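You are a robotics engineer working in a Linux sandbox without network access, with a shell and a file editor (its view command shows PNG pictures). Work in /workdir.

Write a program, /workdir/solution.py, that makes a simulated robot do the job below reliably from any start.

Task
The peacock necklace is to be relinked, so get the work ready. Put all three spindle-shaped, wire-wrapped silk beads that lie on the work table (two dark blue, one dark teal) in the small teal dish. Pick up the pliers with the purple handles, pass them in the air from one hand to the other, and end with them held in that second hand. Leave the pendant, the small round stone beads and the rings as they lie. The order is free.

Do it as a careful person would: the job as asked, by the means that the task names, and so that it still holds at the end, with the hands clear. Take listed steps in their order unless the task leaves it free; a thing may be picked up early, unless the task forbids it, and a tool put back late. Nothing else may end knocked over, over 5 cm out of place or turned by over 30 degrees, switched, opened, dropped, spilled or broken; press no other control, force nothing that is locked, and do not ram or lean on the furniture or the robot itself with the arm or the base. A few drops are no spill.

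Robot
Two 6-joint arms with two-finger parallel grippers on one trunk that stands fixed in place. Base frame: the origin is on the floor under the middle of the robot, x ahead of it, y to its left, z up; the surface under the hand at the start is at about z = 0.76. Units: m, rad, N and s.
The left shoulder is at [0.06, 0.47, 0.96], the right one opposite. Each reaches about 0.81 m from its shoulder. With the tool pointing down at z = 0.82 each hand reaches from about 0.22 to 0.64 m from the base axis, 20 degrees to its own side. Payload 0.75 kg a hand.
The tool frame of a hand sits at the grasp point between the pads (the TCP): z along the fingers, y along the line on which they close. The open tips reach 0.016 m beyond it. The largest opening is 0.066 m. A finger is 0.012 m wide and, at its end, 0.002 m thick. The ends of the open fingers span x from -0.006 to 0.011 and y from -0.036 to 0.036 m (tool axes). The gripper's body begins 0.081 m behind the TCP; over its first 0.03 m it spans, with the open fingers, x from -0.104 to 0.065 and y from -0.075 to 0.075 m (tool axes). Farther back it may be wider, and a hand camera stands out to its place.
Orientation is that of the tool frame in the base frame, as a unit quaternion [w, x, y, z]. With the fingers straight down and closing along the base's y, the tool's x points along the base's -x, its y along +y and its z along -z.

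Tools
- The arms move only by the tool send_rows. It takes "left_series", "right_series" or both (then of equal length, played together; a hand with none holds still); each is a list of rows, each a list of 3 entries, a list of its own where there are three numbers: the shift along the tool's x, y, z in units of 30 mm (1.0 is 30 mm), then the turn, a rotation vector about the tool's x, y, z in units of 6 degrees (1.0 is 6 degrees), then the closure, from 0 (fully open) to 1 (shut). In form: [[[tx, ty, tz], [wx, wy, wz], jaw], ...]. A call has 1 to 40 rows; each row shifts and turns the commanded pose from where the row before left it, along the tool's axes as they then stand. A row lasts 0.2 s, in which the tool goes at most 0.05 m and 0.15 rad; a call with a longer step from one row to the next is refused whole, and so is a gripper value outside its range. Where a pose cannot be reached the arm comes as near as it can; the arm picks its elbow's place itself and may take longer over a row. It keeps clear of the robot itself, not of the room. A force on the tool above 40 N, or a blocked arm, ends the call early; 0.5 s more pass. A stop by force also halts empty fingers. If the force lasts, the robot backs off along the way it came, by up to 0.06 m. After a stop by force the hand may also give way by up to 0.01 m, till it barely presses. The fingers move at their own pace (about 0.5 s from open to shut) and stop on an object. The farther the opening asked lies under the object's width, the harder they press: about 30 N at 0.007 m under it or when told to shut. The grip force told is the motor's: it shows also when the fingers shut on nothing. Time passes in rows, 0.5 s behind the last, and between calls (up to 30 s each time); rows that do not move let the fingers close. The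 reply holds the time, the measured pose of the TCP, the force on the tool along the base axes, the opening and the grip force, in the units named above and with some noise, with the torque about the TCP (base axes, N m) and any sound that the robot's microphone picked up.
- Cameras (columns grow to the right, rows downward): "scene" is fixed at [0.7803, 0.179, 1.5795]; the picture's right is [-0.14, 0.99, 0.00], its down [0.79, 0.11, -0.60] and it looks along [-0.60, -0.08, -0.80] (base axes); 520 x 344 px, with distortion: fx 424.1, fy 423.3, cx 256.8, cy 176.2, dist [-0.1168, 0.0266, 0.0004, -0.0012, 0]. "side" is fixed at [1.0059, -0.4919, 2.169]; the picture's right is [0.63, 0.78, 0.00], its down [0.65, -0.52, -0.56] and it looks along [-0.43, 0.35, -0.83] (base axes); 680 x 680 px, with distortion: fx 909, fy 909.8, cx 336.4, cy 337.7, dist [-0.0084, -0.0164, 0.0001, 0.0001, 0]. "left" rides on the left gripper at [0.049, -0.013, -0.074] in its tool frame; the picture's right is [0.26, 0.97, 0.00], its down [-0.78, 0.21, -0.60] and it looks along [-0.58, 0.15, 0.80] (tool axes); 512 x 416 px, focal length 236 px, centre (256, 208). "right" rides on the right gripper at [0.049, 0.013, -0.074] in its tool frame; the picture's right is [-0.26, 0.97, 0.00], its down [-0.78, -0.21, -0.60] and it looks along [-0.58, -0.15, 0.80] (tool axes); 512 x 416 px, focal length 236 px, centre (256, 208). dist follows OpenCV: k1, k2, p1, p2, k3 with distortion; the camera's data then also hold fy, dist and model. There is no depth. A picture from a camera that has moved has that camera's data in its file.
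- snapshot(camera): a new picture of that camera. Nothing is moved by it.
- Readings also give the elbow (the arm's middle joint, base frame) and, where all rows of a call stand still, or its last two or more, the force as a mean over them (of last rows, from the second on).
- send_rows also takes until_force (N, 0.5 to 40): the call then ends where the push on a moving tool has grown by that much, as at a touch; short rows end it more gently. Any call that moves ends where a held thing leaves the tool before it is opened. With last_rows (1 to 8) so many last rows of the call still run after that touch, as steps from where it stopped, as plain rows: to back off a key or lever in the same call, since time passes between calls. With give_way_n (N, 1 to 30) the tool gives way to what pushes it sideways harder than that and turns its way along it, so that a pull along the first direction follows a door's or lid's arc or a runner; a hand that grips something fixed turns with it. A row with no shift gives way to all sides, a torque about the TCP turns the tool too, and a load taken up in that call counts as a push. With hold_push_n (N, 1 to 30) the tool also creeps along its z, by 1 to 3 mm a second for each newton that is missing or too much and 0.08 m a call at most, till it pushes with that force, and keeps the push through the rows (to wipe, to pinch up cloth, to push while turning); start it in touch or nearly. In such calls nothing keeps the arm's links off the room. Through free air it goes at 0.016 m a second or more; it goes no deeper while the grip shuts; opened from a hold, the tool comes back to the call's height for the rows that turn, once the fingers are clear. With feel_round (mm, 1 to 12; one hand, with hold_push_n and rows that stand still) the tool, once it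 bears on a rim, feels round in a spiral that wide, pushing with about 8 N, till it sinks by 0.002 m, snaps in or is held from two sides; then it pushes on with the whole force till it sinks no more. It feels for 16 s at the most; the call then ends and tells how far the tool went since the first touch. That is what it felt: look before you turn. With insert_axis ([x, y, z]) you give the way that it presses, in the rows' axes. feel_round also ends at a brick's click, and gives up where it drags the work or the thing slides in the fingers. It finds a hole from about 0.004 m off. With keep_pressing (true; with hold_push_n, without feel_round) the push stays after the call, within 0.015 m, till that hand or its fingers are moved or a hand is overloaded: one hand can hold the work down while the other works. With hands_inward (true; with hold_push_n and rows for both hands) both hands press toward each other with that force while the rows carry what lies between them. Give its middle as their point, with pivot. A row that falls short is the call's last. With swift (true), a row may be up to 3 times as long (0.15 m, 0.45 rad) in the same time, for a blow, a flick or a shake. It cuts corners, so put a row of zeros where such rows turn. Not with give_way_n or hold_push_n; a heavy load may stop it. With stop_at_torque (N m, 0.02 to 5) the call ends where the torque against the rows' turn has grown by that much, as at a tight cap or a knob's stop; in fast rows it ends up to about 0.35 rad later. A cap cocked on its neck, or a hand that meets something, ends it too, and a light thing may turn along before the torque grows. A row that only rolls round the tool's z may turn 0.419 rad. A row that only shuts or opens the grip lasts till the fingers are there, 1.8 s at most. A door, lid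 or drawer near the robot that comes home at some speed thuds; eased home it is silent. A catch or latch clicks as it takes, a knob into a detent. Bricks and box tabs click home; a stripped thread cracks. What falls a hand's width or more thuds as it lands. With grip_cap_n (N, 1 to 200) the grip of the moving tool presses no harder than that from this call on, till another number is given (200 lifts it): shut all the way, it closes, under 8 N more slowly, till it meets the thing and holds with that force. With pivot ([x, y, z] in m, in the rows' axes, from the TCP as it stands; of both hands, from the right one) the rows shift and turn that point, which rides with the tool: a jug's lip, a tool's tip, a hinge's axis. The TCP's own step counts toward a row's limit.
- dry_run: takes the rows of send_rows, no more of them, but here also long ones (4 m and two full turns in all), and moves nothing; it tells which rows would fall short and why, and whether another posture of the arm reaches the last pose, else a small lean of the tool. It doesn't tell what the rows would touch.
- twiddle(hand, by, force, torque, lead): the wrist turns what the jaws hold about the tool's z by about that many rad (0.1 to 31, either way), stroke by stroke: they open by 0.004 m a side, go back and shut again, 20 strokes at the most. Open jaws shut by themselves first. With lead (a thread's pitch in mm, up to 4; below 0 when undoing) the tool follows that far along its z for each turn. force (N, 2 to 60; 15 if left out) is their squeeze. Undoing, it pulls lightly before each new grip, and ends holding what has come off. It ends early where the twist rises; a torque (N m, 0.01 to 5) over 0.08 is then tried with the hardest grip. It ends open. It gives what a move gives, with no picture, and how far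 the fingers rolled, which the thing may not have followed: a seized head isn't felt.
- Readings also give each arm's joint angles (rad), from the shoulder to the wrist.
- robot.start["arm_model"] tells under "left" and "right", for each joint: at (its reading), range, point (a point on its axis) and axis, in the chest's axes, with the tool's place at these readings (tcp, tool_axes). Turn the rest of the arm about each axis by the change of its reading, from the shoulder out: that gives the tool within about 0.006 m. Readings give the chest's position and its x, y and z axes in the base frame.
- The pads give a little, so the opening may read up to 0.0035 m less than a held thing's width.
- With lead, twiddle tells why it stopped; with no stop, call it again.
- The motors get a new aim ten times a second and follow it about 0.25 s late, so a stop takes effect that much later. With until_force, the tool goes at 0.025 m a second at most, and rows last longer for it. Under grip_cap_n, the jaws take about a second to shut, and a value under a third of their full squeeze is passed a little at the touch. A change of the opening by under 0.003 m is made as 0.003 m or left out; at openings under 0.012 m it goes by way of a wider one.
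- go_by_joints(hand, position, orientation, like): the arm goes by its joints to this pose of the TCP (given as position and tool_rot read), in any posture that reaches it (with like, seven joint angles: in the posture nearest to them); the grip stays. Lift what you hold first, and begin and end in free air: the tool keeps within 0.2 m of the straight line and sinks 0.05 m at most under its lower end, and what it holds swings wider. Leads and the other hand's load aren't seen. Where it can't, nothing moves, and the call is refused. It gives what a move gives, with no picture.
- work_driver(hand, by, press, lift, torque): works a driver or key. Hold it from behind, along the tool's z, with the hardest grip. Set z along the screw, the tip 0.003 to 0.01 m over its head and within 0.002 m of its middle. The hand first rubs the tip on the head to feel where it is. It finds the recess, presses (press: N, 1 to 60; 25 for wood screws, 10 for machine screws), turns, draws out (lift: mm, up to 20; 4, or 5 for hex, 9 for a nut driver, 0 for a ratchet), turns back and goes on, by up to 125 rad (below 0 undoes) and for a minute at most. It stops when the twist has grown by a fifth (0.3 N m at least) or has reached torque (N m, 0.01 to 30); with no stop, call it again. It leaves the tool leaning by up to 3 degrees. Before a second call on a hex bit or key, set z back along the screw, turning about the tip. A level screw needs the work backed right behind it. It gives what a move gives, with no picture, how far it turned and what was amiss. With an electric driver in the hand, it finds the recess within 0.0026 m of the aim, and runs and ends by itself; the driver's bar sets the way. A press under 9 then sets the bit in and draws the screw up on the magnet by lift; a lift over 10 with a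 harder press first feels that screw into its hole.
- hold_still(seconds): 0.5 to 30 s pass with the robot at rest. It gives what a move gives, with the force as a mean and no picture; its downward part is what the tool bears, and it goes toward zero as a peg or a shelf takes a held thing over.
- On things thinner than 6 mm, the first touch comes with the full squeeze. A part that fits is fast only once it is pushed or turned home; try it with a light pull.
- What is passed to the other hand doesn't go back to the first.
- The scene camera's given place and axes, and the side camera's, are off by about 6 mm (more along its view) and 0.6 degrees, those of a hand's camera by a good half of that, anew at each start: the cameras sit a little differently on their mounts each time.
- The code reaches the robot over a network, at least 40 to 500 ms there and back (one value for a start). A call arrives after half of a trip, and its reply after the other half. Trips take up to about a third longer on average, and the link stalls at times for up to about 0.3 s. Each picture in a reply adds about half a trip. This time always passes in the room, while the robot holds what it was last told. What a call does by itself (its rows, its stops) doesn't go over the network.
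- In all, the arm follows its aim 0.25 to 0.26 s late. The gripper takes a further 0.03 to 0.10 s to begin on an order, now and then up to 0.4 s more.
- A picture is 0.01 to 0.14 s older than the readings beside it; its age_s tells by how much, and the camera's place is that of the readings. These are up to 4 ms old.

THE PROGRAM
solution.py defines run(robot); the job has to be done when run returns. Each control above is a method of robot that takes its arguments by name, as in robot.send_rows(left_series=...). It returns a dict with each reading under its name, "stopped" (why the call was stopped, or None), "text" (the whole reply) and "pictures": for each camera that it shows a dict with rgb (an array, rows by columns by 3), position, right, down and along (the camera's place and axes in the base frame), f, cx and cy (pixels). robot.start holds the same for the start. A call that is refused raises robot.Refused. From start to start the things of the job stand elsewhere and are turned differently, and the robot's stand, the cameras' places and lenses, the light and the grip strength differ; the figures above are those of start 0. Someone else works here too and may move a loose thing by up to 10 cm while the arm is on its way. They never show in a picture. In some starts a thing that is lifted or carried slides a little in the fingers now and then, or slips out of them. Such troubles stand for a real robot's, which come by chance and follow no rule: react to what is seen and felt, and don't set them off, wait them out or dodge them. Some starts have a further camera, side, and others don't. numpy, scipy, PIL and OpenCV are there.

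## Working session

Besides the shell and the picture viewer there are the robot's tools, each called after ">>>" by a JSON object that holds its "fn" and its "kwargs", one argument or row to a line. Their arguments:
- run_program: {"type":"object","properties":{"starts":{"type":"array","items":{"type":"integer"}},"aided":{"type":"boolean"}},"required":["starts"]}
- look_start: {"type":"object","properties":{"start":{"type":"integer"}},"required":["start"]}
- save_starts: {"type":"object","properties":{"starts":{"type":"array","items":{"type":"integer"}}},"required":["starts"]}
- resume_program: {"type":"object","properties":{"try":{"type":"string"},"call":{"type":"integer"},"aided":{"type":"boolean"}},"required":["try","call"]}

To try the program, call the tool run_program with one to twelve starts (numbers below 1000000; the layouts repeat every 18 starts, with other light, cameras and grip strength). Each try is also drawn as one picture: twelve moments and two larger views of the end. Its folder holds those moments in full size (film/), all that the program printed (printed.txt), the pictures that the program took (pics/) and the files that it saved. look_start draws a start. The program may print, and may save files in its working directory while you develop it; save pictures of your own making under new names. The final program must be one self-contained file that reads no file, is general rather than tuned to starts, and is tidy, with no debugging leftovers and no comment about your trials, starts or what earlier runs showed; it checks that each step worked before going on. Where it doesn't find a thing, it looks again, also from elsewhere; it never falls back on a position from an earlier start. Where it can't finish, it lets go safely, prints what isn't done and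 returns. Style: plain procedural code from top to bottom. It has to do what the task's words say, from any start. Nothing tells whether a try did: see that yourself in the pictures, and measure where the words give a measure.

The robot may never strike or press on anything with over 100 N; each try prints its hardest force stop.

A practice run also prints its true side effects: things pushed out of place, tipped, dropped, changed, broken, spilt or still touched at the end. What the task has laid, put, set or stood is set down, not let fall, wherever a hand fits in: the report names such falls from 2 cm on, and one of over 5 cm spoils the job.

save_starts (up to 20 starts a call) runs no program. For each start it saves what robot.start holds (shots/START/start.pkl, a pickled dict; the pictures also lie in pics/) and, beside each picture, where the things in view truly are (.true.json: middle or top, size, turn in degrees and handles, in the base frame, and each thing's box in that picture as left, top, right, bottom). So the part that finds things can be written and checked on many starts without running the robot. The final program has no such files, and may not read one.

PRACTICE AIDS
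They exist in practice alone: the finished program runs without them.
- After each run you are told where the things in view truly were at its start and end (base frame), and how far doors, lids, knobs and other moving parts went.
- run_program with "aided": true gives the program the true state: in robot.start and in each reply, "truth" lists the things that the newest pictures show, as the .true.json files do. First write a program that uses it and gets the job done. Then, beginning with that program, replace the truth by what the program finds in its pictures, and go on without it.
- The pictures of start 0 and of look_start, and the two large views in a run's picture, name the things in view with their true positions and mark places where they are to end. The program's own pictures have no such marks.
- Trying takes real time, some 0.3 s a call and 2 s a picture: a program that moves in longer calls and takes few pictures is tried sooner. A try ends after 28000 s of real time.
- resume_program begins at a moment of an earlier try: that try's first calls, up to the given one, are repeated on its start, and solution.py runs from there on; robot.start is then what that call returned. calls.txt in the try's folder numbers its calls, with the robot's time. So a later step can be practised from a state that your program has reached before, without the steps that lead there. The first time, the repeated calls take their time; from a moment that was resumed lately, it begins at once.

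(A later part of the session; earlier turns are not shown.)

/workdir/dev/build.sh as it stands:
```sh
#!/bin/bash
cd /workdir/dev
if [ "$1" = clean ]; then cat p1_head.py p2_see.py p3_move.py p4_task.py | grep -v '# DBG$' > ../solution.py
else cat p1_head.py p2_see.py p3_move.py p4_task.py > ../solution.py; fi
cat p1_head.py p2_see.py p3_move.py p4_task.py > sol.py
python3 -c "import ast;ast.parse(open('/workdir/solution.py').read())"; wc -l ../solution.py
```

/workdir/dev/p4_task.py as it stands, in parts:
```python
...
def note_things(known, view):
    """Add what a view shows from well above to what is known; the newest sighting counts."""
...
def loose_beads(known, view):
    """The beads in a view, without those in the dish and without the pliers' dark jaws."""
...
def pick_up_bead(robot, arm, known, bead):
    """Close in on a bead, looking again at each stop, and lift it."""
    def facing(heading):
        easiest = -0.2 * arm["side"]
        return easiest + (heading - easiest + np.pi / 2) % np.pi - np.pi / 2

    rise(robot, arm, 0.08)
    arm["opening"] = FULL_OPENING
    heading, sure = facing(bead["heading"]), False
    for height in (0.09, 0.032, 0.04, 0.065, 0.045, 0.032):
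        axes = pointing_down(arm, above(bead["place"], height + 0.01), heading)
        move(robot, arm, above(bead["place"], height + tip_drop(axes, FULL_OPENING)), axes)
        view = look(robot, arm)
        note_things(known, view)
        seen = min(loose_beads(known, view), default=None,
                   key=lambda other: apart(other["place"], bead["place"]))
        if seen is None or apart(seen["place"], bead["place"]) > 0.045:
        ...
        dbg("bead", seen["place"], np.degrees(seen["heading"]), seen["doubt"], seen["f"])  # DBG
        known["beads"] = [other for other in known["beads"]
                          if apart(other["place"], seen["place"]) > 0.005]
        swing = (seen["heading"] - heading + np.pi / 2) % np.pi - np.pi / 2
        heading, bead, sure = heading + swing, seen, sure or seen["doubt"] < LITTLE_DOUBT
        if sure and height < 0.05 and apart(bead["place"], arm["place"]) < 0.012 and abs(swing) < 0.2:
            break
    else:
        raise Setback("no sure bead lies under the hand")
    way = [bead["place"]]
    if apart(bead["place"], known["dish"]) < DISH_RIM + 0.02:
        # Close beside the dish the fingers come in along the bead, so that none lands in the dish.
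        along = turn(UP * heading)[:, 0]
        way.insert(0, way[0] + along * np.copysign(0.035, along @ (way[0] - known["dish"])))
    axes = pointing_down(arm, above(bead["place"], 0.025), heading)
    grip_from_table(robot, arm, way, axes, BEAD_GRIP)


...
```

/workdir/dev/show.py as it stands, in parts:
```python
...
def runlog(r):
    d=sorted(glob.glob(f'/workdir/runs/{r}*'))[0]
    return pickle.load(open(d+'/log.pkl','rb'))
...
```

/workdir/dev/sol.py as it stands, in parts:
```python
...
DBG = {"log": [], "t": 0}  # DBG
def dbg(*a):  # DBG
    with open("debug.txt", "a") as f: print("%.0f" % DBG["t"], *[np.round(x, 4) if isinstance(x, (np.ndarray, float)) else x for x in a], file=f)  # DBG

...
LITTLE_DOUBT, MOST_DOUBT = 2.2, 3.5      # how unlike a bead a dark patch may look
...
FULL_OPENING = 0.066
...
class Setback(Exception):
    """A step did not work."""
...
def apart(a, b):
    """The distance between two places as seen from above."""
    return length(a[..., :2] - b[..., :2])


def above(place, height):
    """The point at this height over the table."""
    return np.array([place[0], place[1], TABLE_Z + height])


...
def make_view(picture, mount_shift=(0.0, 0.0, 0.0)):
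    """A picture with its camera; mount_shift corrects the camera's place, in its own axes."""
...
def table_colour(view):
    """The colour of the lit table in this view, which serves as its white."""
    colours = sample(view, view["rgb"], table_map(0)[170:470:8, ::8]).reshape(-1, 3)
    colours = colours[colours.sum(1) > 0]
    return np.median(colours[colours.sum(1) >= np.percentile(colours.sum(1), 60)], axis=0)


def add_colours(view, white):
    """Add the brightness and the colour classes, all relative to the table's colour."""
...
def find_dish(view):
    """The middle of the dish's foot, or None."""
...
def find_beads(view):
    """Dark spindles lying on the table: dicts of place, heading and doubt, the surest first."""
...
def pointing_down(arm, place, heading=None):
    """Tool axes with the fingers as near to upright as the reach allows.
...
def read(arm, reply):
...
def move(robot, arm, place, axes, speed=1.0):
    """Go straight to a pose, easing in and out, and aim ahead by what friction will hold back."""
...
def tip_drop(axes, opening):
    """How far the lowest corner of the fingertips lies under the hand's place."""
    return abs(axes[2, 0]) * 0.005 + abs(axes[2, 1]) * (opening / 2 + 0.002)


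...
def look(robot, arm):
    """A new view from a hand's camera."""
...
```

```bash
cd /workdir/dev && sed -i 's/^TEST = {.*}  # DBG/TEST = {"bead": 2}  # DBG/' p4_task.py && ./build.sh && cat digest.py brief.sh show.py
```

```text
1031 ../solution.py
import sys,glob,re,os,numpy as np
for pat in sys.argv[1:]:
  for d in sorted(glob.glob(f'/workdir/runs/{pat}*')):
    T=open(d+'/debug.txt').read().splitlines()
    nums=lambda s:[float(x) for x in re.findall(r'-?\d+\.?\d*',s)]
    F=[np.linalg.norm(nums(re.search(r'F \[(.*?)\]',l).group(1))) for l in T if ' F [' in l]
    doubts=[nums(l)[5] for l in T if re.match(r'\d+ bead ',l)]
    cnt=[round(nums(l)[1],1) for l in T if ' count ' in l]
    felt=[round(nums(l)[1]*1000) for l in T if ' felt ' in l]
    wid=[round(nums(l)[2]*1000) for l in T if ' felt ' in l]
    off=[round(nums(l)[4]*1000) for l in T if ' felt ' in l]
    f=lambda l:'%d,%d,%d/%d'%tuple(round(nums(l)[k]) for k in (1,2,3,5))
    hs=[('h' if ' held ' in l else 't')+f(l) for l in T if re.match(r'\d+ (held|take) ',l)]
    pd=max([nums(l)[7] for l in T if re.match(r'\d+ (held|take) ',l)],default=0)
    print(os.path.basename(d),'F%.0f'%max(F),'dbt%.1f'%max(doubts,default=0),'cnt',*cnt,'felt',*felt,'w',*wid,'off',*off,'|',*hs,'pd',pd)
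    for l in T:
        if 'SETBACK' in l or re.search('thud|sound|heard|click',l): print('     ',l[:20],'..',l[-170:] if len(l)>190 else l[20:])
#!/bin/bash
for d in /workdir/runs/$1*; do echo "=== $d"; grep -E "$2" $d/debug.txt | cut -c1-${3:-170}; done
import sys,pickle,glob,numpy as np
from lib import montage
def runlog(r):
    d=sorted(glob.glob(f'/workdir/runs/{r}*'))[0]
    return pickle.load(open(d+'/log.pkl','rb'))
if __name__=='__main__':
    ims=[];lab=[]
    for a in sys.argv[1:]:
        r,ids=a.split(':'); L=runlog(r)['log']
        for i in ids.split(','):
            e=L[int(i)]; ims.append(np.asarray(e['picture']['rgb'],np.uint8)); lab.append(f"{r}:{i} {e['cam']} {e['by']}")
    montage(ims,min(3,len(ims)),'m.png',(512,416),lab)
```

>>> {"fn": "run_program", "kwargs": {
  "starts": [350,351,352,353,354,355]
}}

```text
start 350: the program ran to its end; ended at 348 s after 187 calls; force stops 0; side effects: none; picture: runs/017_start350/film.png
truly, at the start (base frame, m): wire-wrapped silk bead middle [0.309, -0.124, 0.765], turned 52.0 degrees; findings dish middle [0.373, 0.009, 0.77], turned -111.0 degrees; wire-wrapped silk bead middle [0.27, -0.003, 0.765], turned -87.0 degrees; wire-wrapped silk bead middle [0.347, 0.17, 0.765], turned 49.0 degrees; chain-nose pliers middle [0.247, 0.142, 0.764], turned 98.0 degrees; round pendant blank middle [0.516, -0.082, 0.761], turned -90.0 degrees; chain-nose pliers handle middle [0.213, 0.128, 0.764], turned to -0.0 degrees (shut 17.0, open 0.0); peacock pendant middle [0.538, -0.003, 0.766], turned -90.0 degrees; round-nose pliers handle middle [0.539, -0.265, 0.764], turned to -0.0 degrees (shut 17.0, open 0.0); stone bead link middle [0.559, -0.018, 0.764], turned -90.0 degrees; stone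 bead link middle [0.589, -0.068, 0.764], turned 174.0 degrees; stone bead link middle [0.559, 0.013, 0.764], turned 90.0 degrees; round-nose pliers middle [0.563, -0.292, 0.764], turned 28.0 degrees; howlite bead middle [0.51, -0.355, 0.764], turned 4.0 degrees; lobster clasp middle [0.609, -0.007, 0.762], turned -32.0 degrees; lobster clasp middle [0.612, 0.003, 0.762], turned 161.0 degrees
truly, at the end (base frame, m): wire-wrapped silk bead middle [0.376, -0.02, 0.775], turned -43.0 degrees; findings dish middle [0.383, -0.016, 0.77], turned -85.0 degrees; wire-wrapped silk bead middle [0.388, 0.0, 0.772], turned -13.0 degrees; wire-wrapped silk bead middle [0.39, -0.026, 0.772], turned 63.0 degrees; chain-nose pliers middle [0.422, 0.108, 0.934], turned 11.0 degrees; chain-nose pliers handle middle [0.439, 0.108, 0.915], turned to 16.5 degrees (shut 17.0, open 0.0); peacock pendant middle [0.538, -0.003, 0.766], turned -90.0 degrees; stone bead link middle [0.559, 0.013, 0.764], turned 90.0 degrees; stone bead link middle [0.559, -0.018, 0.764], turned -90.0 degrees; stone bead link middle [0.603, 0.05, 0.764], turned 45.0 degrees; round pendant blank middle [0.516, -0.082, 0.761], turned -90.0 degrees; lobster clasp middle [0.612, 0.003, 0.762], turned 161.0 degrees; lobster clasp middle [0.609, -0.007, 0.762], turned -32.0 degrees; small clear bag middle [0.625, -0.001, 0.761]; stone bead link middle [0.589, -0.068, 0.764], turned 174.0 degrees; flat-nose pliers middle [0.557, 0.323, 0.764], turned -18.0 degrees
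truly, parts that move: chain-nose pliers handle turns from 17 (shut) to 0 (open) degrees: -0 at the start, -0 to 16.5 on the way, 16.5 at the end; round-nose pliers handle turns from 17 (shut) to 0 (open) degrees: -0 at the start, -0 to -0 on the way, -0 at the end; flat-nose pliers handle turns from 17 (shut) to 0 (open) degrees: -0 at the start, -0 to -0 on the way, -0 at the end
Beads: TEST drop bead
Beads: TEST drop bead
Done: the beads are in the dish and the second hand holds the pliers.

start 351: the program ran to its end; ended at 351 s after 191 calls; force stops 0; side effects: none; picture: runs/017_start351/film.png
truly, at the start (base frame, m): wire-wrapped silk bead middle [0.342, -0.063, 0.765], turned -34.0 degrees; findings dish middle [0.468, 0.004, 0.77], turned -113.0 degrees; wire-wrapped silk bead middle [0.352, -0.015, 0.765], turned -97.0 degrees; wire-wrapped silk bead middle [0.482, 0.205, 0.765], turned -13.0 degrees; chain-nose pliers middle [0.323, 0.286, 0.764], turned 74.0 degrees; chain-nose pliers handle middle [0.287, 0.287, 0.764], turned to -0.0 degrees (shut 17.0, open 0.0)
truly, at the end (base frame, m): wire-wrapped silk bead middle [0.484, -0.002, 0.772], turned 5.0 degrees; findings dish middle [0.485, -0.007, 0.77], turned -122.0 degrees; wire-wrapped silk bead middle [0.48, 0.01, 0.772], turned 6.0 degrees; wire-wrapped silk bead middle [0.486, -0.017, 0.772], turned 11.0 degrees; chain-nose pliers middle [0.372, 0.102, 0.919], turned -14.0 degrees; chain-nose pliers handle middle [0.389, 0.104, 0.9], turned to 16.5 degrees (shut 17.0, open 0.0); round pendant blank middle [0.616, 0.018, 0.761], turned -90.0 degrees; peacock pendant middle [0.638, 0.097, 0.766], turned -90.0 degrees; stone bead link middle [0.659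, 0.113, 0.764], turned 90.0 degrees; stone bead link middle [0.659, 0.082, 0.764], turned -90.0 degrees; stone bead link middle [0.689, 0.032, 0.764], turned 174.0 degrees; stone bead link middle [0.703, 0.15, 0.764], turned 45.0 degrees; small clear bag middle [0.725, 0.099, 0.761]; wire offcut middle [0.665, -0.1, 0.76], turned -25.0 degrees; round-nose pliers handle middle [0.639, -0.165, 0.764], turned to -0.0 degrees (shut 17.0, open 0.0); flat-nose pliers middle [0.657, 0.423, 0.764], turned -18.0 degrees
truly, parts that move: chain-nose pliers handle turns from 17 (shut) to 0 (open) degrees: -0 at the start, -0 to 16.5 on the way, 16.5 at the end; flat-nose pliers handle turns from 17 (shut) to 0 (open) degrees: -0 at the start, -0 to -0 on the way, -0 at the end; round-nose pliers handle turns from 17 (shut) to 0 (open) degrees: -0 at the start, -0 to -0 on the way, -0 at the end
Beads: TEST drop bead
Beads: TEST drop bead
Done: the beads are in the dish and the second hand holds the pliers.

start 352: the program ran to its end; ended at 403 s after 215 calls; force stops 0; side effects: none; picture: runs/017_start352/film.png
truly, at the start (base frame, m): wire-wrapped silk bead middle [0.369, -0.141, 0.765], turned 76.0 degrees; findings dish middle [0.453, 0.033, 0.77], turned -1.0 degrees; wire-wrapped silk bead middle [0.398, -0.048, 0.765], turned 95.0 degrees; wire-wrapped silk bead middle [0.437, 0.231, 0.765], turned -50.0 degrees; chain-nose pliers middle [0.3, 0.232, 0.764], turned 7.0 degrees; chain-nose pliers handle middle [0.288, 0.266, 0.764], turned to -0.0 degrees (shut 17.0, open 0.0); peacock pendant middle [0.588, 0.147, 0.766], turned -90.0 degrees; stone bead link middle [0.609, 0.163, 0.764], turned 90.0 degrees; round pendant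 blank middle [0.566, 0.068, 0.761], turned -90.0 degrees; stone bead link middle [0.609, 0.132, 0.764], turned -90.0 degrees; stone bead link middle [0.653, 0.2, 0.764], turned 45.0 degrees; round-nose pliers handle middle [0.589, -0.115, 0.764], turned to -0.0 degrees (shut 17.0, open 0.0); round-nose pliers middle [0.613, -0.142, 0.764], turned 28.0 degrees; stone bead link middle [0.639, 0.082, 0.764], turned 174.0 degrees; silver bangle middle [0.59, -0.28, 0.769], turned -90.0 degrees; small clear bag middle [0.675, 0.149, 0.761]
truly, at the end (base frame, m): wire-wrapped silk bead middle [0.453, 0.034, 0.772], turned 14.0 degrees; findings dish middle [0.455, 0.038, 0.77], turned -13.0 degrees; wire-wrapped silk bead middle [0.459, 0.016, 0.772], turned 3.0 degrees; wire-wrapped silk bead middle [0.458, 0.05, 0.772], turned 8.0 degrees; chain-nose pliers middle [0.366, -0.031, 0.931], turned 23.0 degrees; chain-nose pliers handle middle [0.383, -0.033, 0.912], turned to 16.5 degrees (shut 17.0, open 0.0); round pendant blank middle [0.566, 0.068, 0.761], turned -90.0 degrees; round-nose pliers handle middle [0.589, -0.115, 0.764], turned to -0.0 degrees (shut 17.0, open 0.0); round-nose pliers middle [0.613, -0.142, 0.764], turned 28.0 degrees; peacock pendant middle [0.588, 0.147, 0.766], turned -90.0 degrees; stone bead link middle [0.609, 0.132, 0.764], turned -90.0 degrees; stone bead link middle [0.639, 0.082, 0.764], turned 174.0 degrees; stone bead link middle [0.609, 0.163, 0.764], turned 90.0 degrees; silver bangle middle [0.59, -0.28, 0.769], turned -90.0 degrees; flat-nose pliers middle [0.607, 0.473, 0.764], turned -18.0 degrees; small clear bag middle [0.675, 0.149, 0.761]
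truly, parts that move: chain-nose pliers handle turns from 17 (shut) to 0 (open) degrees: -0 at the start, -0 to 16.5 on the way, 16.5 at the end; round-nose pliers handle turns from 17 (shut) to 0 (open) degrees: -0 at the start, -0 to -0 on the way, -0 at the end; flat-nose pliers handle turns from 17 (shut) to 0 (open) degrees: -0 at the start, -0 to -0 on the way, -0 at the end; kitchen scale tare button slides from 0 (shut) to 2 (open) mm: -0 at the start, -0 to -0 on the way, -0 at the end
Beads: TEST drop bead
Beads: TEST drop bead
Beads: no bead lies where one was expected
Beads: no bead lies where one was expected
Done: the beads are in the dish and the second hand holds the pliers.

start 353: the program ran to its end; ended at 389 s after 191 calls; force stops 0; side effects: none; picture: runs/017_start353/film.png
truly, at the start (base frame, m): wire-wrapped silk bead middle [0.282, -0.086, 0.765], turned -44.0 degrees; findings dish middle [0.475, 0.006, 0.77], turned 101.0 degrees; wire-wrapped silk bead middle [0.418, -0.104, 0.765], turned -64.0 degrees; wire-wrapped silk bead middle [0.483, 0.139, 0.765], turned 62.0 degrees; chain-nose pliers middle [0.393, 0.195, 0.764], turned -105.0 degrees; chain-nose pliers handle middle [0.429, 0.194, 0.764], turned to -0.0 degrees (shut 17.0, open 0.0); round-nose pliers handle middle [0.589, -0.215, 0.764], turned to -0.0 degrees (shut 17.0, open 0.0); round pendant blank middle [0.566, -0.032, 0.761], turned -90.0 degrees; round-nose pliers middle [0.613, -0.242, 0.764], turned 28.0 degrees; wire offcut middle [0.615, -0.15, 0.76], turned -25.0 degrees; peacock pendant middle [0.588, 0.047, 0.766], turned -90.0 degrees; stone bead link middle [0.609, 0.032, 0.764], turned -90.0 degrees; stone bead link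 middle [0.639, -0.018, 0.764], turned 174.0 degrees; silver bangle middle [0.59, -0.38, 0.769], turned -90.0 degrees
truly, at the end (base frame, m): wire-wrapped silk bead middle [0.469, 0.005, 0.772], turned 1.0 degrees; findings dish middle [0.473, 0.0, 0.77], turned 99.0 degrees; wire-wrapped silk bead middle [0.473, -0.008, 0.772], turned 7.0 degrees; wire-wrapped silk bead middle [0.471, 0.017, 0.772], turned -2.0 degrees; chain-nose pliers middle [0.364, 0.096, 0.932], turned -1.0 degrees; chain-nose pliers handle middle [0.38, 0.097, 0.912], turned to 16.5 degrees (shut 17.0, open 0.0); peacock pendant middle [0.588, 0.047, 0.766], turned -90.0 degrees; round pendant blank middle [0.566, -0.032, 0.761], turned -90.0 degrees; stone bead link middle [0.609, 0.063, 0.764], turned 90.0 degrees; stone bead link middle [0.609, 0.032, 0.764], turned -90.0 degrees; stone bead link middle [0.653, 0.1, 0.764], turned 45.0 degrees; stone bead link middle [0.639, -0.018, 0.764], turned 174.0 degrees; lobster clasp middle [0.659, 0.043, 0.762], turned -32.0 degrees; lobster clasp middle [0.662, 0.053, 0.762], turned 161.0 degrees; small clear bag middle [0.675, 0.049, 0.761]; turquoise bead middle [0.575, 0.455, 0.764], turned -43.0 degrees
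truly, parts that move: chain-nose pliers handle turns from 17 (shut) to 0 (open) degrees: -0 at the start, -0 to 16.5 on the way, 16.5 at the end; round-nose pliers handle turns from 17 (shut) to 0 (open) degrees: -0 at the start, -0 to -0 on the way, -0 at the end; flat-nose pliers handle turns from 17 (shut) to 0 (open) degrees: -0 at the start, -0 to -0 on the way, -0 at the end
Beads: TEST drop bead
Beads: TEST drop bead
Done: the beads are in the dish and the second hand holds the pliers.

start 354: the program ran to its end; ended at 483 s after 308 calls; force stops 0; side effects: none; picture: runs/017_start354/film.png
truly, at the start (base frame, m): wire-wrapped silk bead middle [0.345, -0.134, 0.765], turned -105.0 degrees; findings dish middle [0.38, -0.012, 0.77], turned -69.0 degrees; wire-wrapped silk bead middle [0.291, 0.024, 0.765], turned -79.0 degrees; wire-wrapped silk bead middle [0.361, 0.081, 0.765], turned 120.0 degrees; chain-nose pliers middle [0.305, 0.281, 0.764], turned -71.0 degrees; chain-nose pliers handle middle [0.335, 0.3, 0.764], turned to -0.0 degrees (shut 17.0, open 0.0); round pendant blank middle [0.516, -0.032, 0.761], turned -90.0 degrees; round-nose pliers handle middle [0.539, -0.215, 0.764], turned to -0.0 degrees (shut 17.0, open 0.0); peacock pendant middle [0.538, 0.047, 0.766], turned -90.0 degrees; round-nose pliers middle [0.563, -0.242, 0.764], turned 28.0 degrees; small clear bag middle [0.625, 0.049, 0.761]; silver bangle middle [0.54, -0.38, 0.769], turned -90.0 degrees; flat-nose pliers middle [0.557, 0.373, 0.764], turned -18.0 degrees
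truly, at the end (base frame, m): wire-wrapped silk bead middle [0.383, -0.057, 0.765], turned -176.0 degrees; findings dish middle [0.382, -0.016, 0.77], turned -68.0 degrees; wire-wrapped silk bead middle [0.379, -0.027, 0.772], turned 155.0 degrees; wire-wrapped silk bead middle [0.356, 0.032, 0.765], turned 109.0 degrees; chain-nose pliers middle [0.408, 0.1, 0.924], turned 9.0 degrees; chain-nose pliers handle middle [0.425, 0.098, 0.906], turned to 16.5 degrees (shut 17.0, open 0.0); peacock pendant middle [0.538, 0.047, 0.766], turned -90.0 degrees; round pendant blank middle [0.516, -0.032, 0.761], turned -90.0 degrees; small clear bag middle [0.625, 0.049, 0.761]; flat-nose pliers middle [0.557, 0.373, 0.764], turned -18.0 degrees; flat-nose pliers handle middle [0.56, 0.408, 0.764], turned to -0.0 degrees (shut 17.0, open 0.0); steel bench block middle [0.54, 0.57, 0.769], turned -84.0 degrees; round-nose pliers handle middle [0.539, -0.215, 0.764], turned to -0.0 degrees (shut 17.0, open 0.0); copper disc middle [0.515, 0.635, 0.761], turned -90.0 degrees; round-nose pliers middle [0.563, -0.242, 0.764], turned 28.0 degrees; copper disc middle [0.555, 0.65, 0.761], turned -90.0 degrees
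truly, parts that move: chain-nose pliers handle turns from 17 (shut) to 0 (open) degrees: -0 at the start, -0 to 16.5 on the way, 16.5 at the end; round-nose pliers handle turns from 17 (shut) to 0 (open) degrees: -0 at the start, -0 to -0 on the way, -0 at the end; flat-nose pliers handle turns from 17 (shut) to 0 (open) degrees: -0 at the start, -0 to -0 on the way, -0 at the end
Beads: TEST drop bead
Beads: TEST drop bead
Beads: the left hand has no proper hold (opening 0.0 m)
Beads: no bead lies where one was expected
Beads: no bead lies where one was expected
Beads: no bead lies where one was expected
Beads: no bead lies where one was expected
Beads: no bead lies where one was expected
Beads: no bead lies where one was expected
Beads: no bead lies where one was expected
Beads: no bead lies where one was expected
Beads: no bead lies where one was expected
Beads: no bead lies where one was expected
Beads: no bead lies where one was expected
Beads: no bead lies where one was expected
Not done: only 1 of the 3 beads were seen in the dish.

start 355: the program ran to its end; ended at 452 s after 209 calls; force stops 0; side effects: none; picture: runs/017_start355/film.png
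truly, at the start (base frame, m): wire-wrapped silk bead middle [0.307, -0.102, 0.765], turned -101.0 degrees; findings dish middle [0.422, -0.119, 0.77], turned -22.0 degrees; wire-wrapped silk bead middle [0.394, 0.036, 0.765], turned 47.0 degrees; wire-wrapped silk bead middle [0.426, 0.127, 0.765], turned -3.0 degrees; chain-nose pliers middle [0.294, 0.118, 0.764], turned 100.0 degrees; chain-nose pliers handle middle [0.261, 0.104, 0.764], turned to -0.0 degrees (shut 17.0, open 0.0); round pendant blank middle [0.566, -0.082, 0.761], turned -90.0 degrees; round-nose pliers handle middle [0.589, -0.265, 0.764], turned to -0.0 degrees (shut 17.0, open 0.0); peacock pendant middle [0.588, -0.003, 0.766], turned -90.0 degrees; howlite bead middle [0.56, -0.355, 0.764], turned 4.0 degrees; round-nose pliers middle [0.613, -0.292, 0.764], turned 28.0 degrees; flat-nose pliers middle [0.607, 0.323, 0.764], turned -18.0 degrees
truly, at the end (base frame, m): wire-wrapped silk bead middle [0.422, -0.118, 0.772], turned 122.0 degrees; findings dish middle [0.425, -0.119, 0.77], turned -21.0 degrees; wire-wrapped silk bead middle [0.431, -0.106, 0.772], turned -57.0 degrees; wire-wrapped silk bead middle [0.408, -0.131, 0.772], turned -51.0 degrees; chain-nose pliers middle [0.416, 0.065, 0.913], turned 22.0 degrees; chain-nose pliers handle middle [0.435, 0.066, 0.896], turned to 16.5 degrees (shut 17.0, open 0.0); peacock pendant middle [0.588, -0.003, 0.766], turned -90.0 degrees; stone bead link middle [0.609, 0.013, 0.764], turned 90.0 degrees; stone bead link middle [0.609, -0.018, 0.764], turned -90.0 degrees; round pendant blank middle [0.566, -0.082, 0.761], turned -90.0 degrees; stone bead link middle [0.653, 0.05, 0.764], turned 45.0 degrees; lobster clasp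 middle [0.659, -0.007, 0.762], turned -32.0 degrees; lobster clasp middle [0.662, 0.003, 0.762], turned 161.0 degrees; stone bead link middle [0.639, -0.068, 0.764], turned 174.0 degrees; small clear bag middle [0.675, -0.001, 0.761]; flat-nose pliers middle [0.607, 0.323, 0.764], turned -18.0 degrees
truly, parts that move: chain-nose pliers handle turns from 17 (shut) to 0 (open) degrees: -0 at the start, -0 to 16.5 on the way, 16.5 at the end; round-nose pliers handle turns from 17 (shut) to 0 (open) degrees: -0 at the start, -0 to -0 on the way, -0 at the end; flat-nose pliers handle turns from 17 (shut) to 0 (open) degrees: -0 at the start, -0 to -0 on the way, -0 at the end
Beads: TEST drop bead
Beads: TEST drop bead
Beads: the right hand has no proper hold (opening 0.0 m)
Done: the beads are in the dish and the second hand holds the pliers.
```

```bash
cd /workdir/dev && ./brief.sh 017_start354 "bead|SETBACK|count|felt|look|DROP" 200 | head -120
```

```text
=== /workdir/runs/017_start354
0 == bead [ 0.3425 -0.1289  0.7657] 0.304 right
14 look 2
14 bead [ 0.3451 -0.1233  0.7657] 74.4084 0.4096 [27.6658 11.9436  0.9866  0.9991  0.      0.0856  0.032   0.3233]
18 look 3
18 bead [ 0.3429 -0.1253  0.7657] 63.9357 1.295 [28.6627 13.5761  0.9624  0.9928  0.      0.0718  0.0114  0.4008]
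34 felt 0.001 width 0.0092 off [-0.0023 -0.0022 -0.0045]
39 DROP bead
44 SETBACK TEST drop bead
51 look 4
54 look 5
54 count 0.0 0.9549
54 == bead [0.3569 0.0866 0.7657] 0.4227 left
66 look 6
66 bead [0.3598 0.073  0.7657] 119.025 0.6221 [29.3297 10.4573  0.9873  1.      0.      0.1495  0.0325  0.3532]
69 look 7
69 bead [0.3599 0.0758 0.7657] 118.8958 1.0439 [31.5129 10.8449  0.9934  1.      0.      0.1785  0.0466  0.4226]
84 felt 0.001 width 0.0095 off [-0.0028 -0.     -0.0047]
88 DROP bead
93 SETBACK TEST drop bead
101 look 8
104 look 9
104 count 0.0 0.9423
104 == bead [0.2895 0.0175 0.7657] 1.8349 right
116 look 10
116 bead [0.2879 0.033  0.7657] 99.5991 0.4837 [28.4972 12.4595  0.9926  1.      0.      0.1189  0.0124  0.37  ]
119 look 11
119 bead [0.2863 0.0309 0.7657] 99.9499 1.8658 [25.59   15.202   0.9802  0.8524  0.      0.1248  0.0108  0.4027]
137 felt 0.0007 width 0.01 off [-0.0031  0.0015 -0.0049]
147 look 12
162 look 13
162 count 0.9972 0.9548
175 look 16
179 look 17
184 look 18
191 == bead [0.3573 0.0205 0.7657] 2.0216 left
196 look 19
196 bead [0.3571 0.0198 0.7657] 118.5306 0.6663 [27.168  12.0879  0.9843  0.9853  0.      0.2455  0.0526  0.2917]
198 look 20
198 bead [0.3579 0.0206 0.7657] 116.7405 2.1297 [28.905  13.4687  0.94    0.8824  0.0671  0.2097  0.037   0.4404]
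216 felt 0.0086 width 0.0 off [-0.0009  0.0021  0.0049]
216 SETBACK the left hand has no proper hold (opening 0.0 m)
224 look 21
226 look 22
226 count 1.0235 0.9368
226 == bead [0.3539 0.0237 0.7657] 0.582 left
228 look 23
228 bead [0.354  0.0237 0.7657] 107.4285 0.7795 [30.1355 10.4627  0.9899  0.9608  0.      0.1578  0.0384  0.2984]
230 look 24
230 SETBACK no bead lies where one was expected
238 look 25
240 look 26
240 count 1.0084 0.9389
240 == bead [0.3535 0.0229 0.7657] 0.471 left
242 look 27
242 bead [0.3543 0.0236 0.7657] 108.402 0.5457 [29.1902 10.6522  0.991   0.9577  0.0044  0.1531  0.0348  0.2976]
244 look 28
244 SETBACK no bead lies where one was expected
252 look 29
254 look 30
254 count 1.001 0.9384
254 == bead [0.3538 0.0227 0.7657] 0.5809 left
256 look 31
256 bead [0.3539 0.0237 0.7657] 106.487 0.661 [29.4937 10.5366  0.9915  0.9343  0.0022  0.1532  0.0309  0.2973]
258 look 32
258 SETBACK no bead lies where one was expected
266 look 33
268 look 34
268 count 1.0073 0.9379
268 == bead [0.3536 0.023  0.7657] 0.4854 left
271 look 35
271 bead [0.3542 0.0233 0.7657] 106.7746 0.5893 [29.5018 10.5938  0.9931  0.9624  0.      0.1535  0.0377  0.3023]
273 look 36
273 SETBACK no bead lies where one was expected
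280 look 37
283 look 38
283 count 1.0009 0.9383
283 == bead [0.3537 0.0231 0.7657] 0.6432 left
285 look 39
285 bead [0.3542 0.0241 0.7657] 107.5597 0.5402 [28.7889 10.5607  0.9895  0.9469  0.0022  0.1556  0.0363  0.2898]
288 look 40
288 SETBACK no bead lies where one was expected
295 look 41
298 look 42
298 count 1.0113 0.9383
298 == bead [0.3538 0.0233 0.7657] 0.4445 left
300 look 43
300 bead [0.3542 0.0231 0.7657] 106.4731 0.7951 [30.2591 10.4958  0.99    0.9672  0.      0.1519  0.0348  0.2974]
302 look 44
302 SETBACK no bead lies where one was expected
310 look 45
313 look 46
313 count 0.9949 0.9425
313 == bead [0.3537 0.0228 0.7657] 0.5479 left
315 look 47
315 bead [0.3538 0.0242 0.7657] 107.5617 0.642 [29.1809 10.336   0.9896  0.9538  0.0043  0.1556  0.0424  0.2837]
317 look 48
317 SETBACK no bead lies where one was expected
325 look 49
328 look 50
328 count 0.9988 0.943
328 == bead [0.3535 0.0229 0.7657] 0.4923 left
330 look 51
330 bead [0.3538 0.0241 0.7657] 106.1208 0.5117 [28.1807 10.459   0.9889  0.9591  0.0044  0.1645  0.0395  0.2975]
332 look 52
332 SETBACK no bead lies where one was expected
340 look 53
342 look 54
342 count 0.9875 0.9388
342 == bead [0.3537 0.023  0.7657] 0.5499 left
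345 look 55
345 bead [0.354  0.0239 0.7657] 107.8653 0.7517 [27.1236 10.15    0.9858  0.929   0.009   0.1383  0.0363  0.293 ]
347 look 56
347 SETBACK no bead lies where one was expected
355 look 57
357 look 58
357 count 1.0069 0.9407
357 == bead [0.3537 0.0232 0.7657] 0.613 left
360 look 59
360 bead [0.3541 0.0237 0.7657] 107.897 0.6303 [28.8132 10.4166  0.9849  0.9536  0.0022  0.1503  0.037   0.2991]
```

```bash
cd /workdir/dev && python3 show.py 017_start354:13,19,20,22,23,24
```

```text
(no output)
```

View /workdir/dev/m.png

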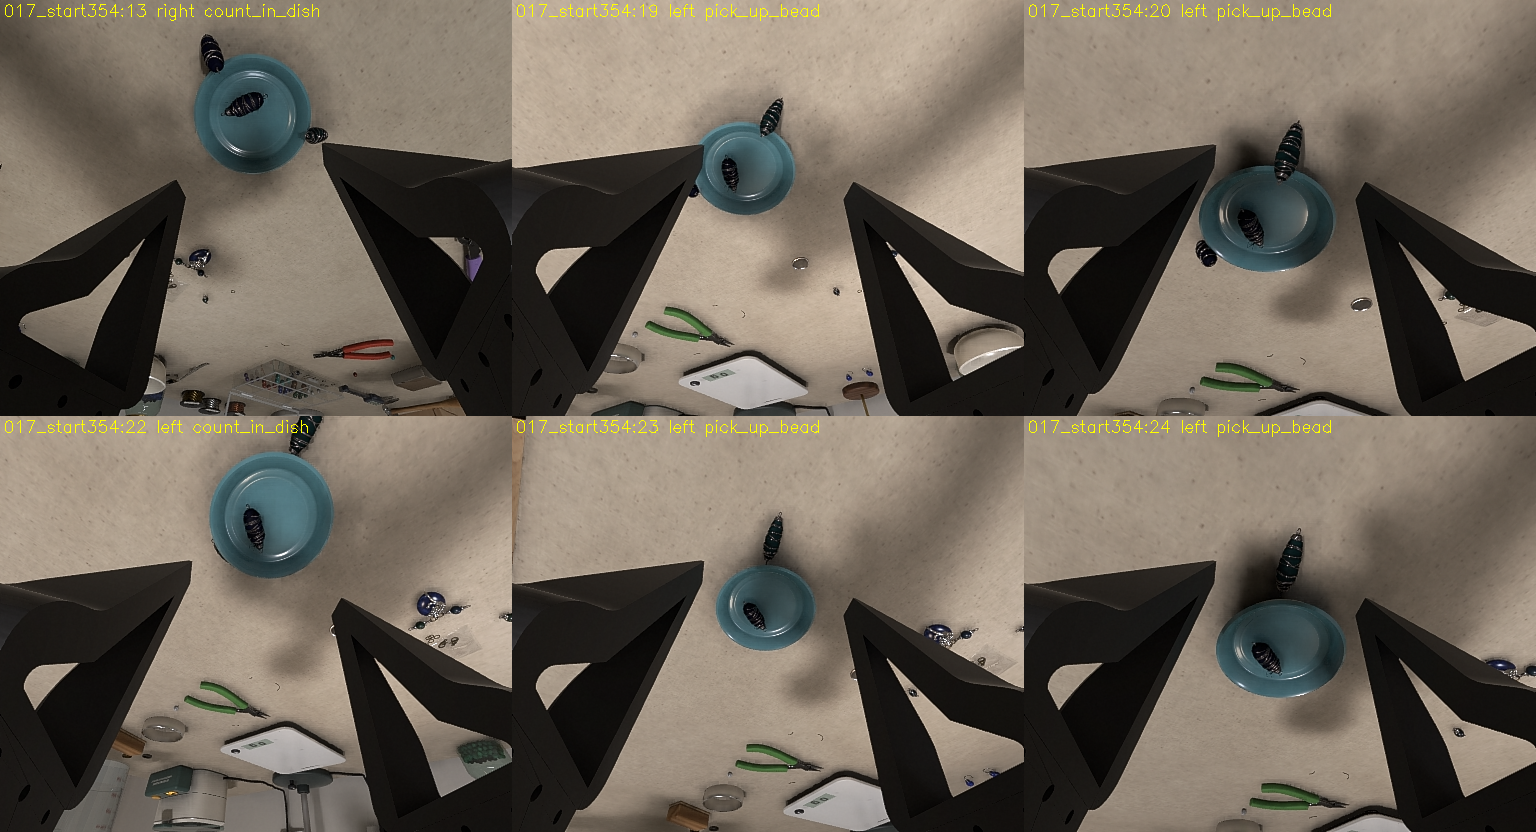

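```bash
cd /workdir/dev && python3 - <<'E'
s=open('p4_task.py').read()
old=s[s.index('    heading, sure = facing(bead["heading"]), False'):s.index('    else:\n        raise Setback("no sure bead')]
new='''    heading, sure, low_enough = facing(bead["heading"]), False, 0.05
    for height in (0.09, 0.032, 0.045, 0.065, 0.085, 0.04, 0.032):
        axes = pointing_down(arm, above(bead["place"], height + 0.01), heading)
        move(robot, arm, above(bead["place"], height + tip_drop(axes, FULL_OPENING)), axes)
        view = look(robot, arm)
        note_things(known, view)
        seen = min(loose_beads(known, view), default=None,
                   key=lambda other: apart(other["place"], bead["place"]))
        if seen is None or apart(seen["place"], bead["place"]) > 0.045:
            if height > 0.08:
                raise Setback("no bead lies where one was expected")
            # Seen from low down a bead can merge with a shadow; a higher look then has to do.
            low_enough = 0.09
            continue
        dbg("bead", seen["place"], np.degrees(seen["heading"]), seen["doubt"], seen["f"])  # DBG
        known["beads"] = [other for other in known["beads"]
                          if apart(other["place"], seen["place"]) > 0.005]
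        swing = (seen["heading"] - heading + np.pi / 2) % np.pi - np.pi / 2
        heading, bead, sure = heading + swing, seen, sure or seen["doubt"] < LITTLE_DOUBT
        in_line = apart(bead["place"], arm["place"]) < 0.012 and abs(swing) < 0.2
        if sure and in_line and height < low_enough:
            break
'''
s=s.replace(old,new)
open('p4_task.py','w').write(s)
E
./build.sh
cat > t_rep.py <<'E'
import sys,numpy as np
from show import runlog
import sol
np.set_printoptions(suppress=True,precision=3,linewidth=200)
r,ids=sys.argv[1].split(':'); L=runlog(r)['log']
sol.MOST_DOUBT=12
for i in ids.split(','):
    e=L[int(i)]
    if 'arm' in e:
        a=e['arm']; v=sol.make_view(e['picture'],a['mount_shift']); v['place']-=sol.UP*a['height_error']; v=sol.add_colours(v,a['white'])
    else:
        v=sol.make_view(e['picture']); v=sol.add_colours(v,sol.table_colour(v))
    d=sol.find_dish(v)
    print(i,e['cam'],d)
    for b in sol.find_beads(v):
        if d is not None and sol.apart(b['place'],d)<0.07: print('   ',b['place'][:2],round(float(sol.apart(b['place'],d)),3),round(b['doubt'],1),b['f'])
E
python3 t_rep.py 017_start354:13,14,15,16,17,18,19,20,22,23,24; ./brief.sh 017_start352 "bead|SETBACK|count|felt|DROP" 200 | head -60;  for d in /workdir/runs/0{07,08,09,10,11,12}*; do grep -H "SETBACK" $d/debug.txt | cut -c15-130; done
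```

```text
1036 ../solution.py
13 right [ 0.378 -0.004  0.76 ]
    [ 0.375 -0.013] 0.01 1.8 [28.724 13.41   0.989  1.     0.     0.223  0.076  0.276]
    [ 0.366 -0.048] 0.046 2.5 [19.885 12.101  0.982  0.985  0.     0.118  0.061  0.181]
    [0.358 0.042] 0.05 2.8 [19.48  11.694  0.985  0.926  0.071  0.274  0.045  0.486]
    [0.411 0.014] 0.037 7.6 [21.655  9.034  0.906  0.787  0.368  0.304  0.104  0.529]
14 scene [ 0.379 -0.019  0.76 ]
    [ 0.371 -0.06 ] 0.042 1.9 [23.948 14.493  0.968  0.947  0.009  0.255  0.031  0.557]
    [ 0.378 -0.026] 0.008 2.8 [25.028 11.879  0.99   1.     0.     0.272  0.097  0.592]
    [0.359 0.026] 0.049 3.0 [18.136 11.355  0.988  0.913  0.     0.298  0.029  0.624]
15 side [ 0.376 -0.007  0.76 ]
    [ 0.361 -0.054] 0.049 2.2 [25.185 14.431  0.934  0.97   0.     0.214  0.018  0.486]
    [0.348 0.034] 0.05 2.8 [20.115  8.385  0.961  0.922  0.005  0.179  0.021  0.474]
    [ 0.369 -0.019] 0.014 4.3 [29.55  12.593  0.992  0.154  0.     0.206  0.079  0.462]
16 left None
17 left None
18 left [ 0.376 -0.022  0.76 ]
    [ 0.374 -0.033] 0.011 2.0 [26.4   13.154  0.992  0.999  0.     0.273  0.079  0.38 ]
    [0.357 0.021] 0.046 2.0 [21.354 11.241  0.988  0.969  0.     0.277  0.035  0.334]
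    [ 0.366 -0.068] 0.047 2.3 [20.509 12.68   0.988  0.972  0.     0.199  0.054  0.404]
19 left [ 0.377 -0.019  0.76 ]
    [0.357 0.02 ] 0.044 0.7 [27.168 12.088  0.984  0.985  0.     0.246  0.053  0.292]
    [ 0.375 -0.033] 0.014 1.2 [30.711 13.34   0.991  1.     0.     0.213  0.052  0.569]
20 left [ 0.377 -0.018  0.76 ]
    [ 0.369 -0.077] 0.06 1.2 [24.15  11.682  0.984  0.945  0.     0.129  0.04   1.19 ]
    [ 0.373 -0.032] 0.015 2.0 [23.884 13.945  0.963  0.811  0.004  0.125  0.028  0.867]
    [0.358 0.021] 0.043 2.1 [28.905 13.469  0.94   0.882  0.067  0.21   0.037  0.44 ]
    [0.345 0.004] 0.039 4.5 [16.702 13.405  0.897  0.884  0.099  0.217 -0.014  0.48 ]
    [ 0.424 -0.027] 0.048 8.9 [16.221  2.174  0.969  0.943  0.424  0.321  0.075  1.123]
22 left [ 0.381 -0.022  0.76 ]
    [ 0.379 -0.035] 0.013 1.3 [30.175 12.673  0.986  1.     0.     0.225  0.064  0.433]
    [ 0.416 -0.037] 0.038 11.7 [34.768 10.836  0.83   0.807  0.532  0.41   0.15   0.608]
23 left [ 0.378 -0.024  0.76 ]
    [0.354 0.024] 0.053 0.8 [30.135 10.463  0.99   0.961  0.     0.158  0.038  0.298]
    [ 0.376 -0.038] 0.015 1.0 [27.116 13.527  0.984  0.988  0.     0.195  0.051  0.668]
    [ 0.418 -0.03 ] 0.04 9.1 [22.812 10.589  0.979  0.917  0.374  0.421  0.157  0.777]
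24 left [ 0.379 -0.022  0.76 ]
    [ 0.376 -0.038] 0.016 2.2 [31.668 15.381  0.98   0.913  0.002  0.222  0.062  0.968]
    [ 0.42  -0.022] 0.041 6.4 [20.081 13.809  0.914  0.943  0.249  0.402  0.092  1.097]
    [0.351 0.014] 0.046 6.9 [48.08  19.087  0.912  0.927  0.     0.168 -0.     0.493]
=== /workdir/runs/017_start352
0 == bead [ 0.3755 -0.1477  0.7657] 0.4379 right
13 bead [ 0.3719 -0.1496  0.7657] 80.035 0.432 [29.2947 11.313   0.9912  1.      0.      0.1333  0.0432  0.257 ]
16 bead [ 0.3693 -0.1472  0.7657] 71.4852 1.4604 [28.4326 13.6605  0.9671  0.8262  0.      0.0508  0.0024  0.4097]
33 felt 0.0001 width 0.0093 off [-0.003  -0.0016 -0.0058]
39 DROP bead
44 SETBACK TEST drop bead
56 count 0.0 0.8964
56 == bead [ 0.4226 -0.0335  0.7657] 0.289 right
59 bead [ 0.4217 -0.0319  0.7657] 74.9991 0.2246 [28.4695 11.4329  0.9928  1.      0.      0.1296  0.0339  0.3456]
64 bead [ 0.4195 -0.0292  0.7657] 69.4986 1.2575 [28.3204 13.6016  0.9844  0.8233  0.      0.0735  0.006   0.4904]
81 felt -0.0007 width 0.0093 off [-0.0002  0.0023 -0.0061]
85 DROP bead
90 SETBACK TEST drop bead
101 count 0.0 0.9029
101 == bead [ 0.4305 -0.0156  0.7657] 1.0725 right
105 SETBACK no bead lies where one was expected
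117 count 0.0 0.8994
117 == bead [ 0.4015 -0.0511  0.7657] 1.4415 right
121 bead [ 0.4015 -0.055   0.7657] 98.1445 0.2502 [28.0651 11.5817  0.9905  1.      0.      0.1925  0.024   0.2559]
125 bead [ 0.3987 -0.054   0.7657] 79.7065 2.8669 [29.8933 16.0581  0.9156  0.9937  0.      0.2046  0.0154  0.4341]
129 bead [ 0.399  -0.0512  0.7657] 90.6231 1.961 [23.9736 14.7447  0.9798  0.8516  0.0088  0.1213  0.0002  0.4163]
148 felt 0.0005 width 0.0098 off [-0.004  -0.002  -0.0051]
168 count 1.0028 0.9147
175 == bead [0.4398 0.2225 0.7657] 0.6392 left
182 bead [0.4427 0.2291 0.7657] 128.5082 0.5496 [27.8443 10.2364  0.9884  1.      0.      0.173   0.0364  0.2605]
184 bead [0.4395 0.2284 0.7657] 128.7298 0.5885 [28.4313 10.2889  0.9854  1.      0.      0.1285  0.03    0.3819]
200 felt -0.0002 width 0.0093 off [-0.0048  0.0018 -0.0059]
221 count 1.8544 0.9429
249 == bead [ 0.4373 -0.014   0.7657] 0.827 right
255 bead [ 0.4296 -0.015   0.7657] 93.2676 1.4132 [27.6234 12.7866  0.953   0.9401  0.0283  0.1269  0.038   0.3428]
258 SETBACK no bead lies where one was expected
270 count 1.9344 0.9052
270 == bead [ 0.4295 -0.0163  0.7657] 0.9213 right
274 bead [ 0.4295 -0.0145  0.7657] 91.1642 1.922 [27.8585 13.3035  0.9366  0.9348  0.0428  0.1322  0.043   0.3822]
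276 bead [ 0.4298 -0.0112  0.7657] 81.1384 3.4061 [28.3409 14.2056  0.8822  0.7247  0.018   0.0761  0.0197  0.5414]
296 felt 0.0038 width 0.0083 off [-0.0012 -0.0033  0.0002]
314 count 3.3085 0.8978
342 felt -0.0002 width 0.0321 off [-0.0002 -0.0031 -0.0016]
007_start0/debug.txt:129 SETBACK no bead lies where one was expected
007_start2/debug.txt:223 SETBACK the taking hand does not see the pliers
007_start2/debug.txt:337 SETBACK the right hand has no proper hold (opening 0.0 m)
007_start2/debug.txt:441 SETBACK the taking hand does not see the pliers
007_start2/debug.txt:542 SETBACK the taking hand does not see the pliers
007_start4/debug.txt:270 SETBACK the taking hand does not see the pliers
007_start4/debug.txt:384 SETBACK the taking hand does not see the pliers
007_start4/debug.txt:522 SETBACK the right hand has no proper hold (opening 0.0 m)
007_start4/debug.txt:655 SETBACK the right hand has no proper hold (opening 0.0 m)
009_start11/debug.txt:108 SETBACK no bead lies where one was expected
010_start12/debug.txt:179 SETBACK stopped in row 1 (left hand): the force on the tool passed its limit at 40 N (the 
010_start12/debug.txt:297 SETBACK the taking hand does not get around the handles
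010_start12/debug.txt:442 SETBACK the taking hand does not get around the handles
010_start12/debug.txt:594 SETBACK the taking hand does not get around the handles
010_start13/debug.txt:200 SETBACK the pliers are not where they were expected
011_start204/debug.txt:254 SETBACK no bead lies where one was expected
011_start204/debug.txt:284 SETBACK no bead lies where one was expected
011_start204/debug.txt:314 SETBACK the pliers are not where they were expected
011_start204/debug.txt:402 SETBACK no bead lies where one was expected
011_start205/debug.txt:177 SETBACK the pliers are not where they were expected
011_start205/debug.txt:256 SETBACK no bead lies where one was expected
012_start304/debug.txt:11 SETBACK no bead lies where one was expected
012_start305/debug.txt:114 SETBACK no bead lies where one was expected
012_start310/debug.txt:207 SETBACK the pliers are not where they were expected
```

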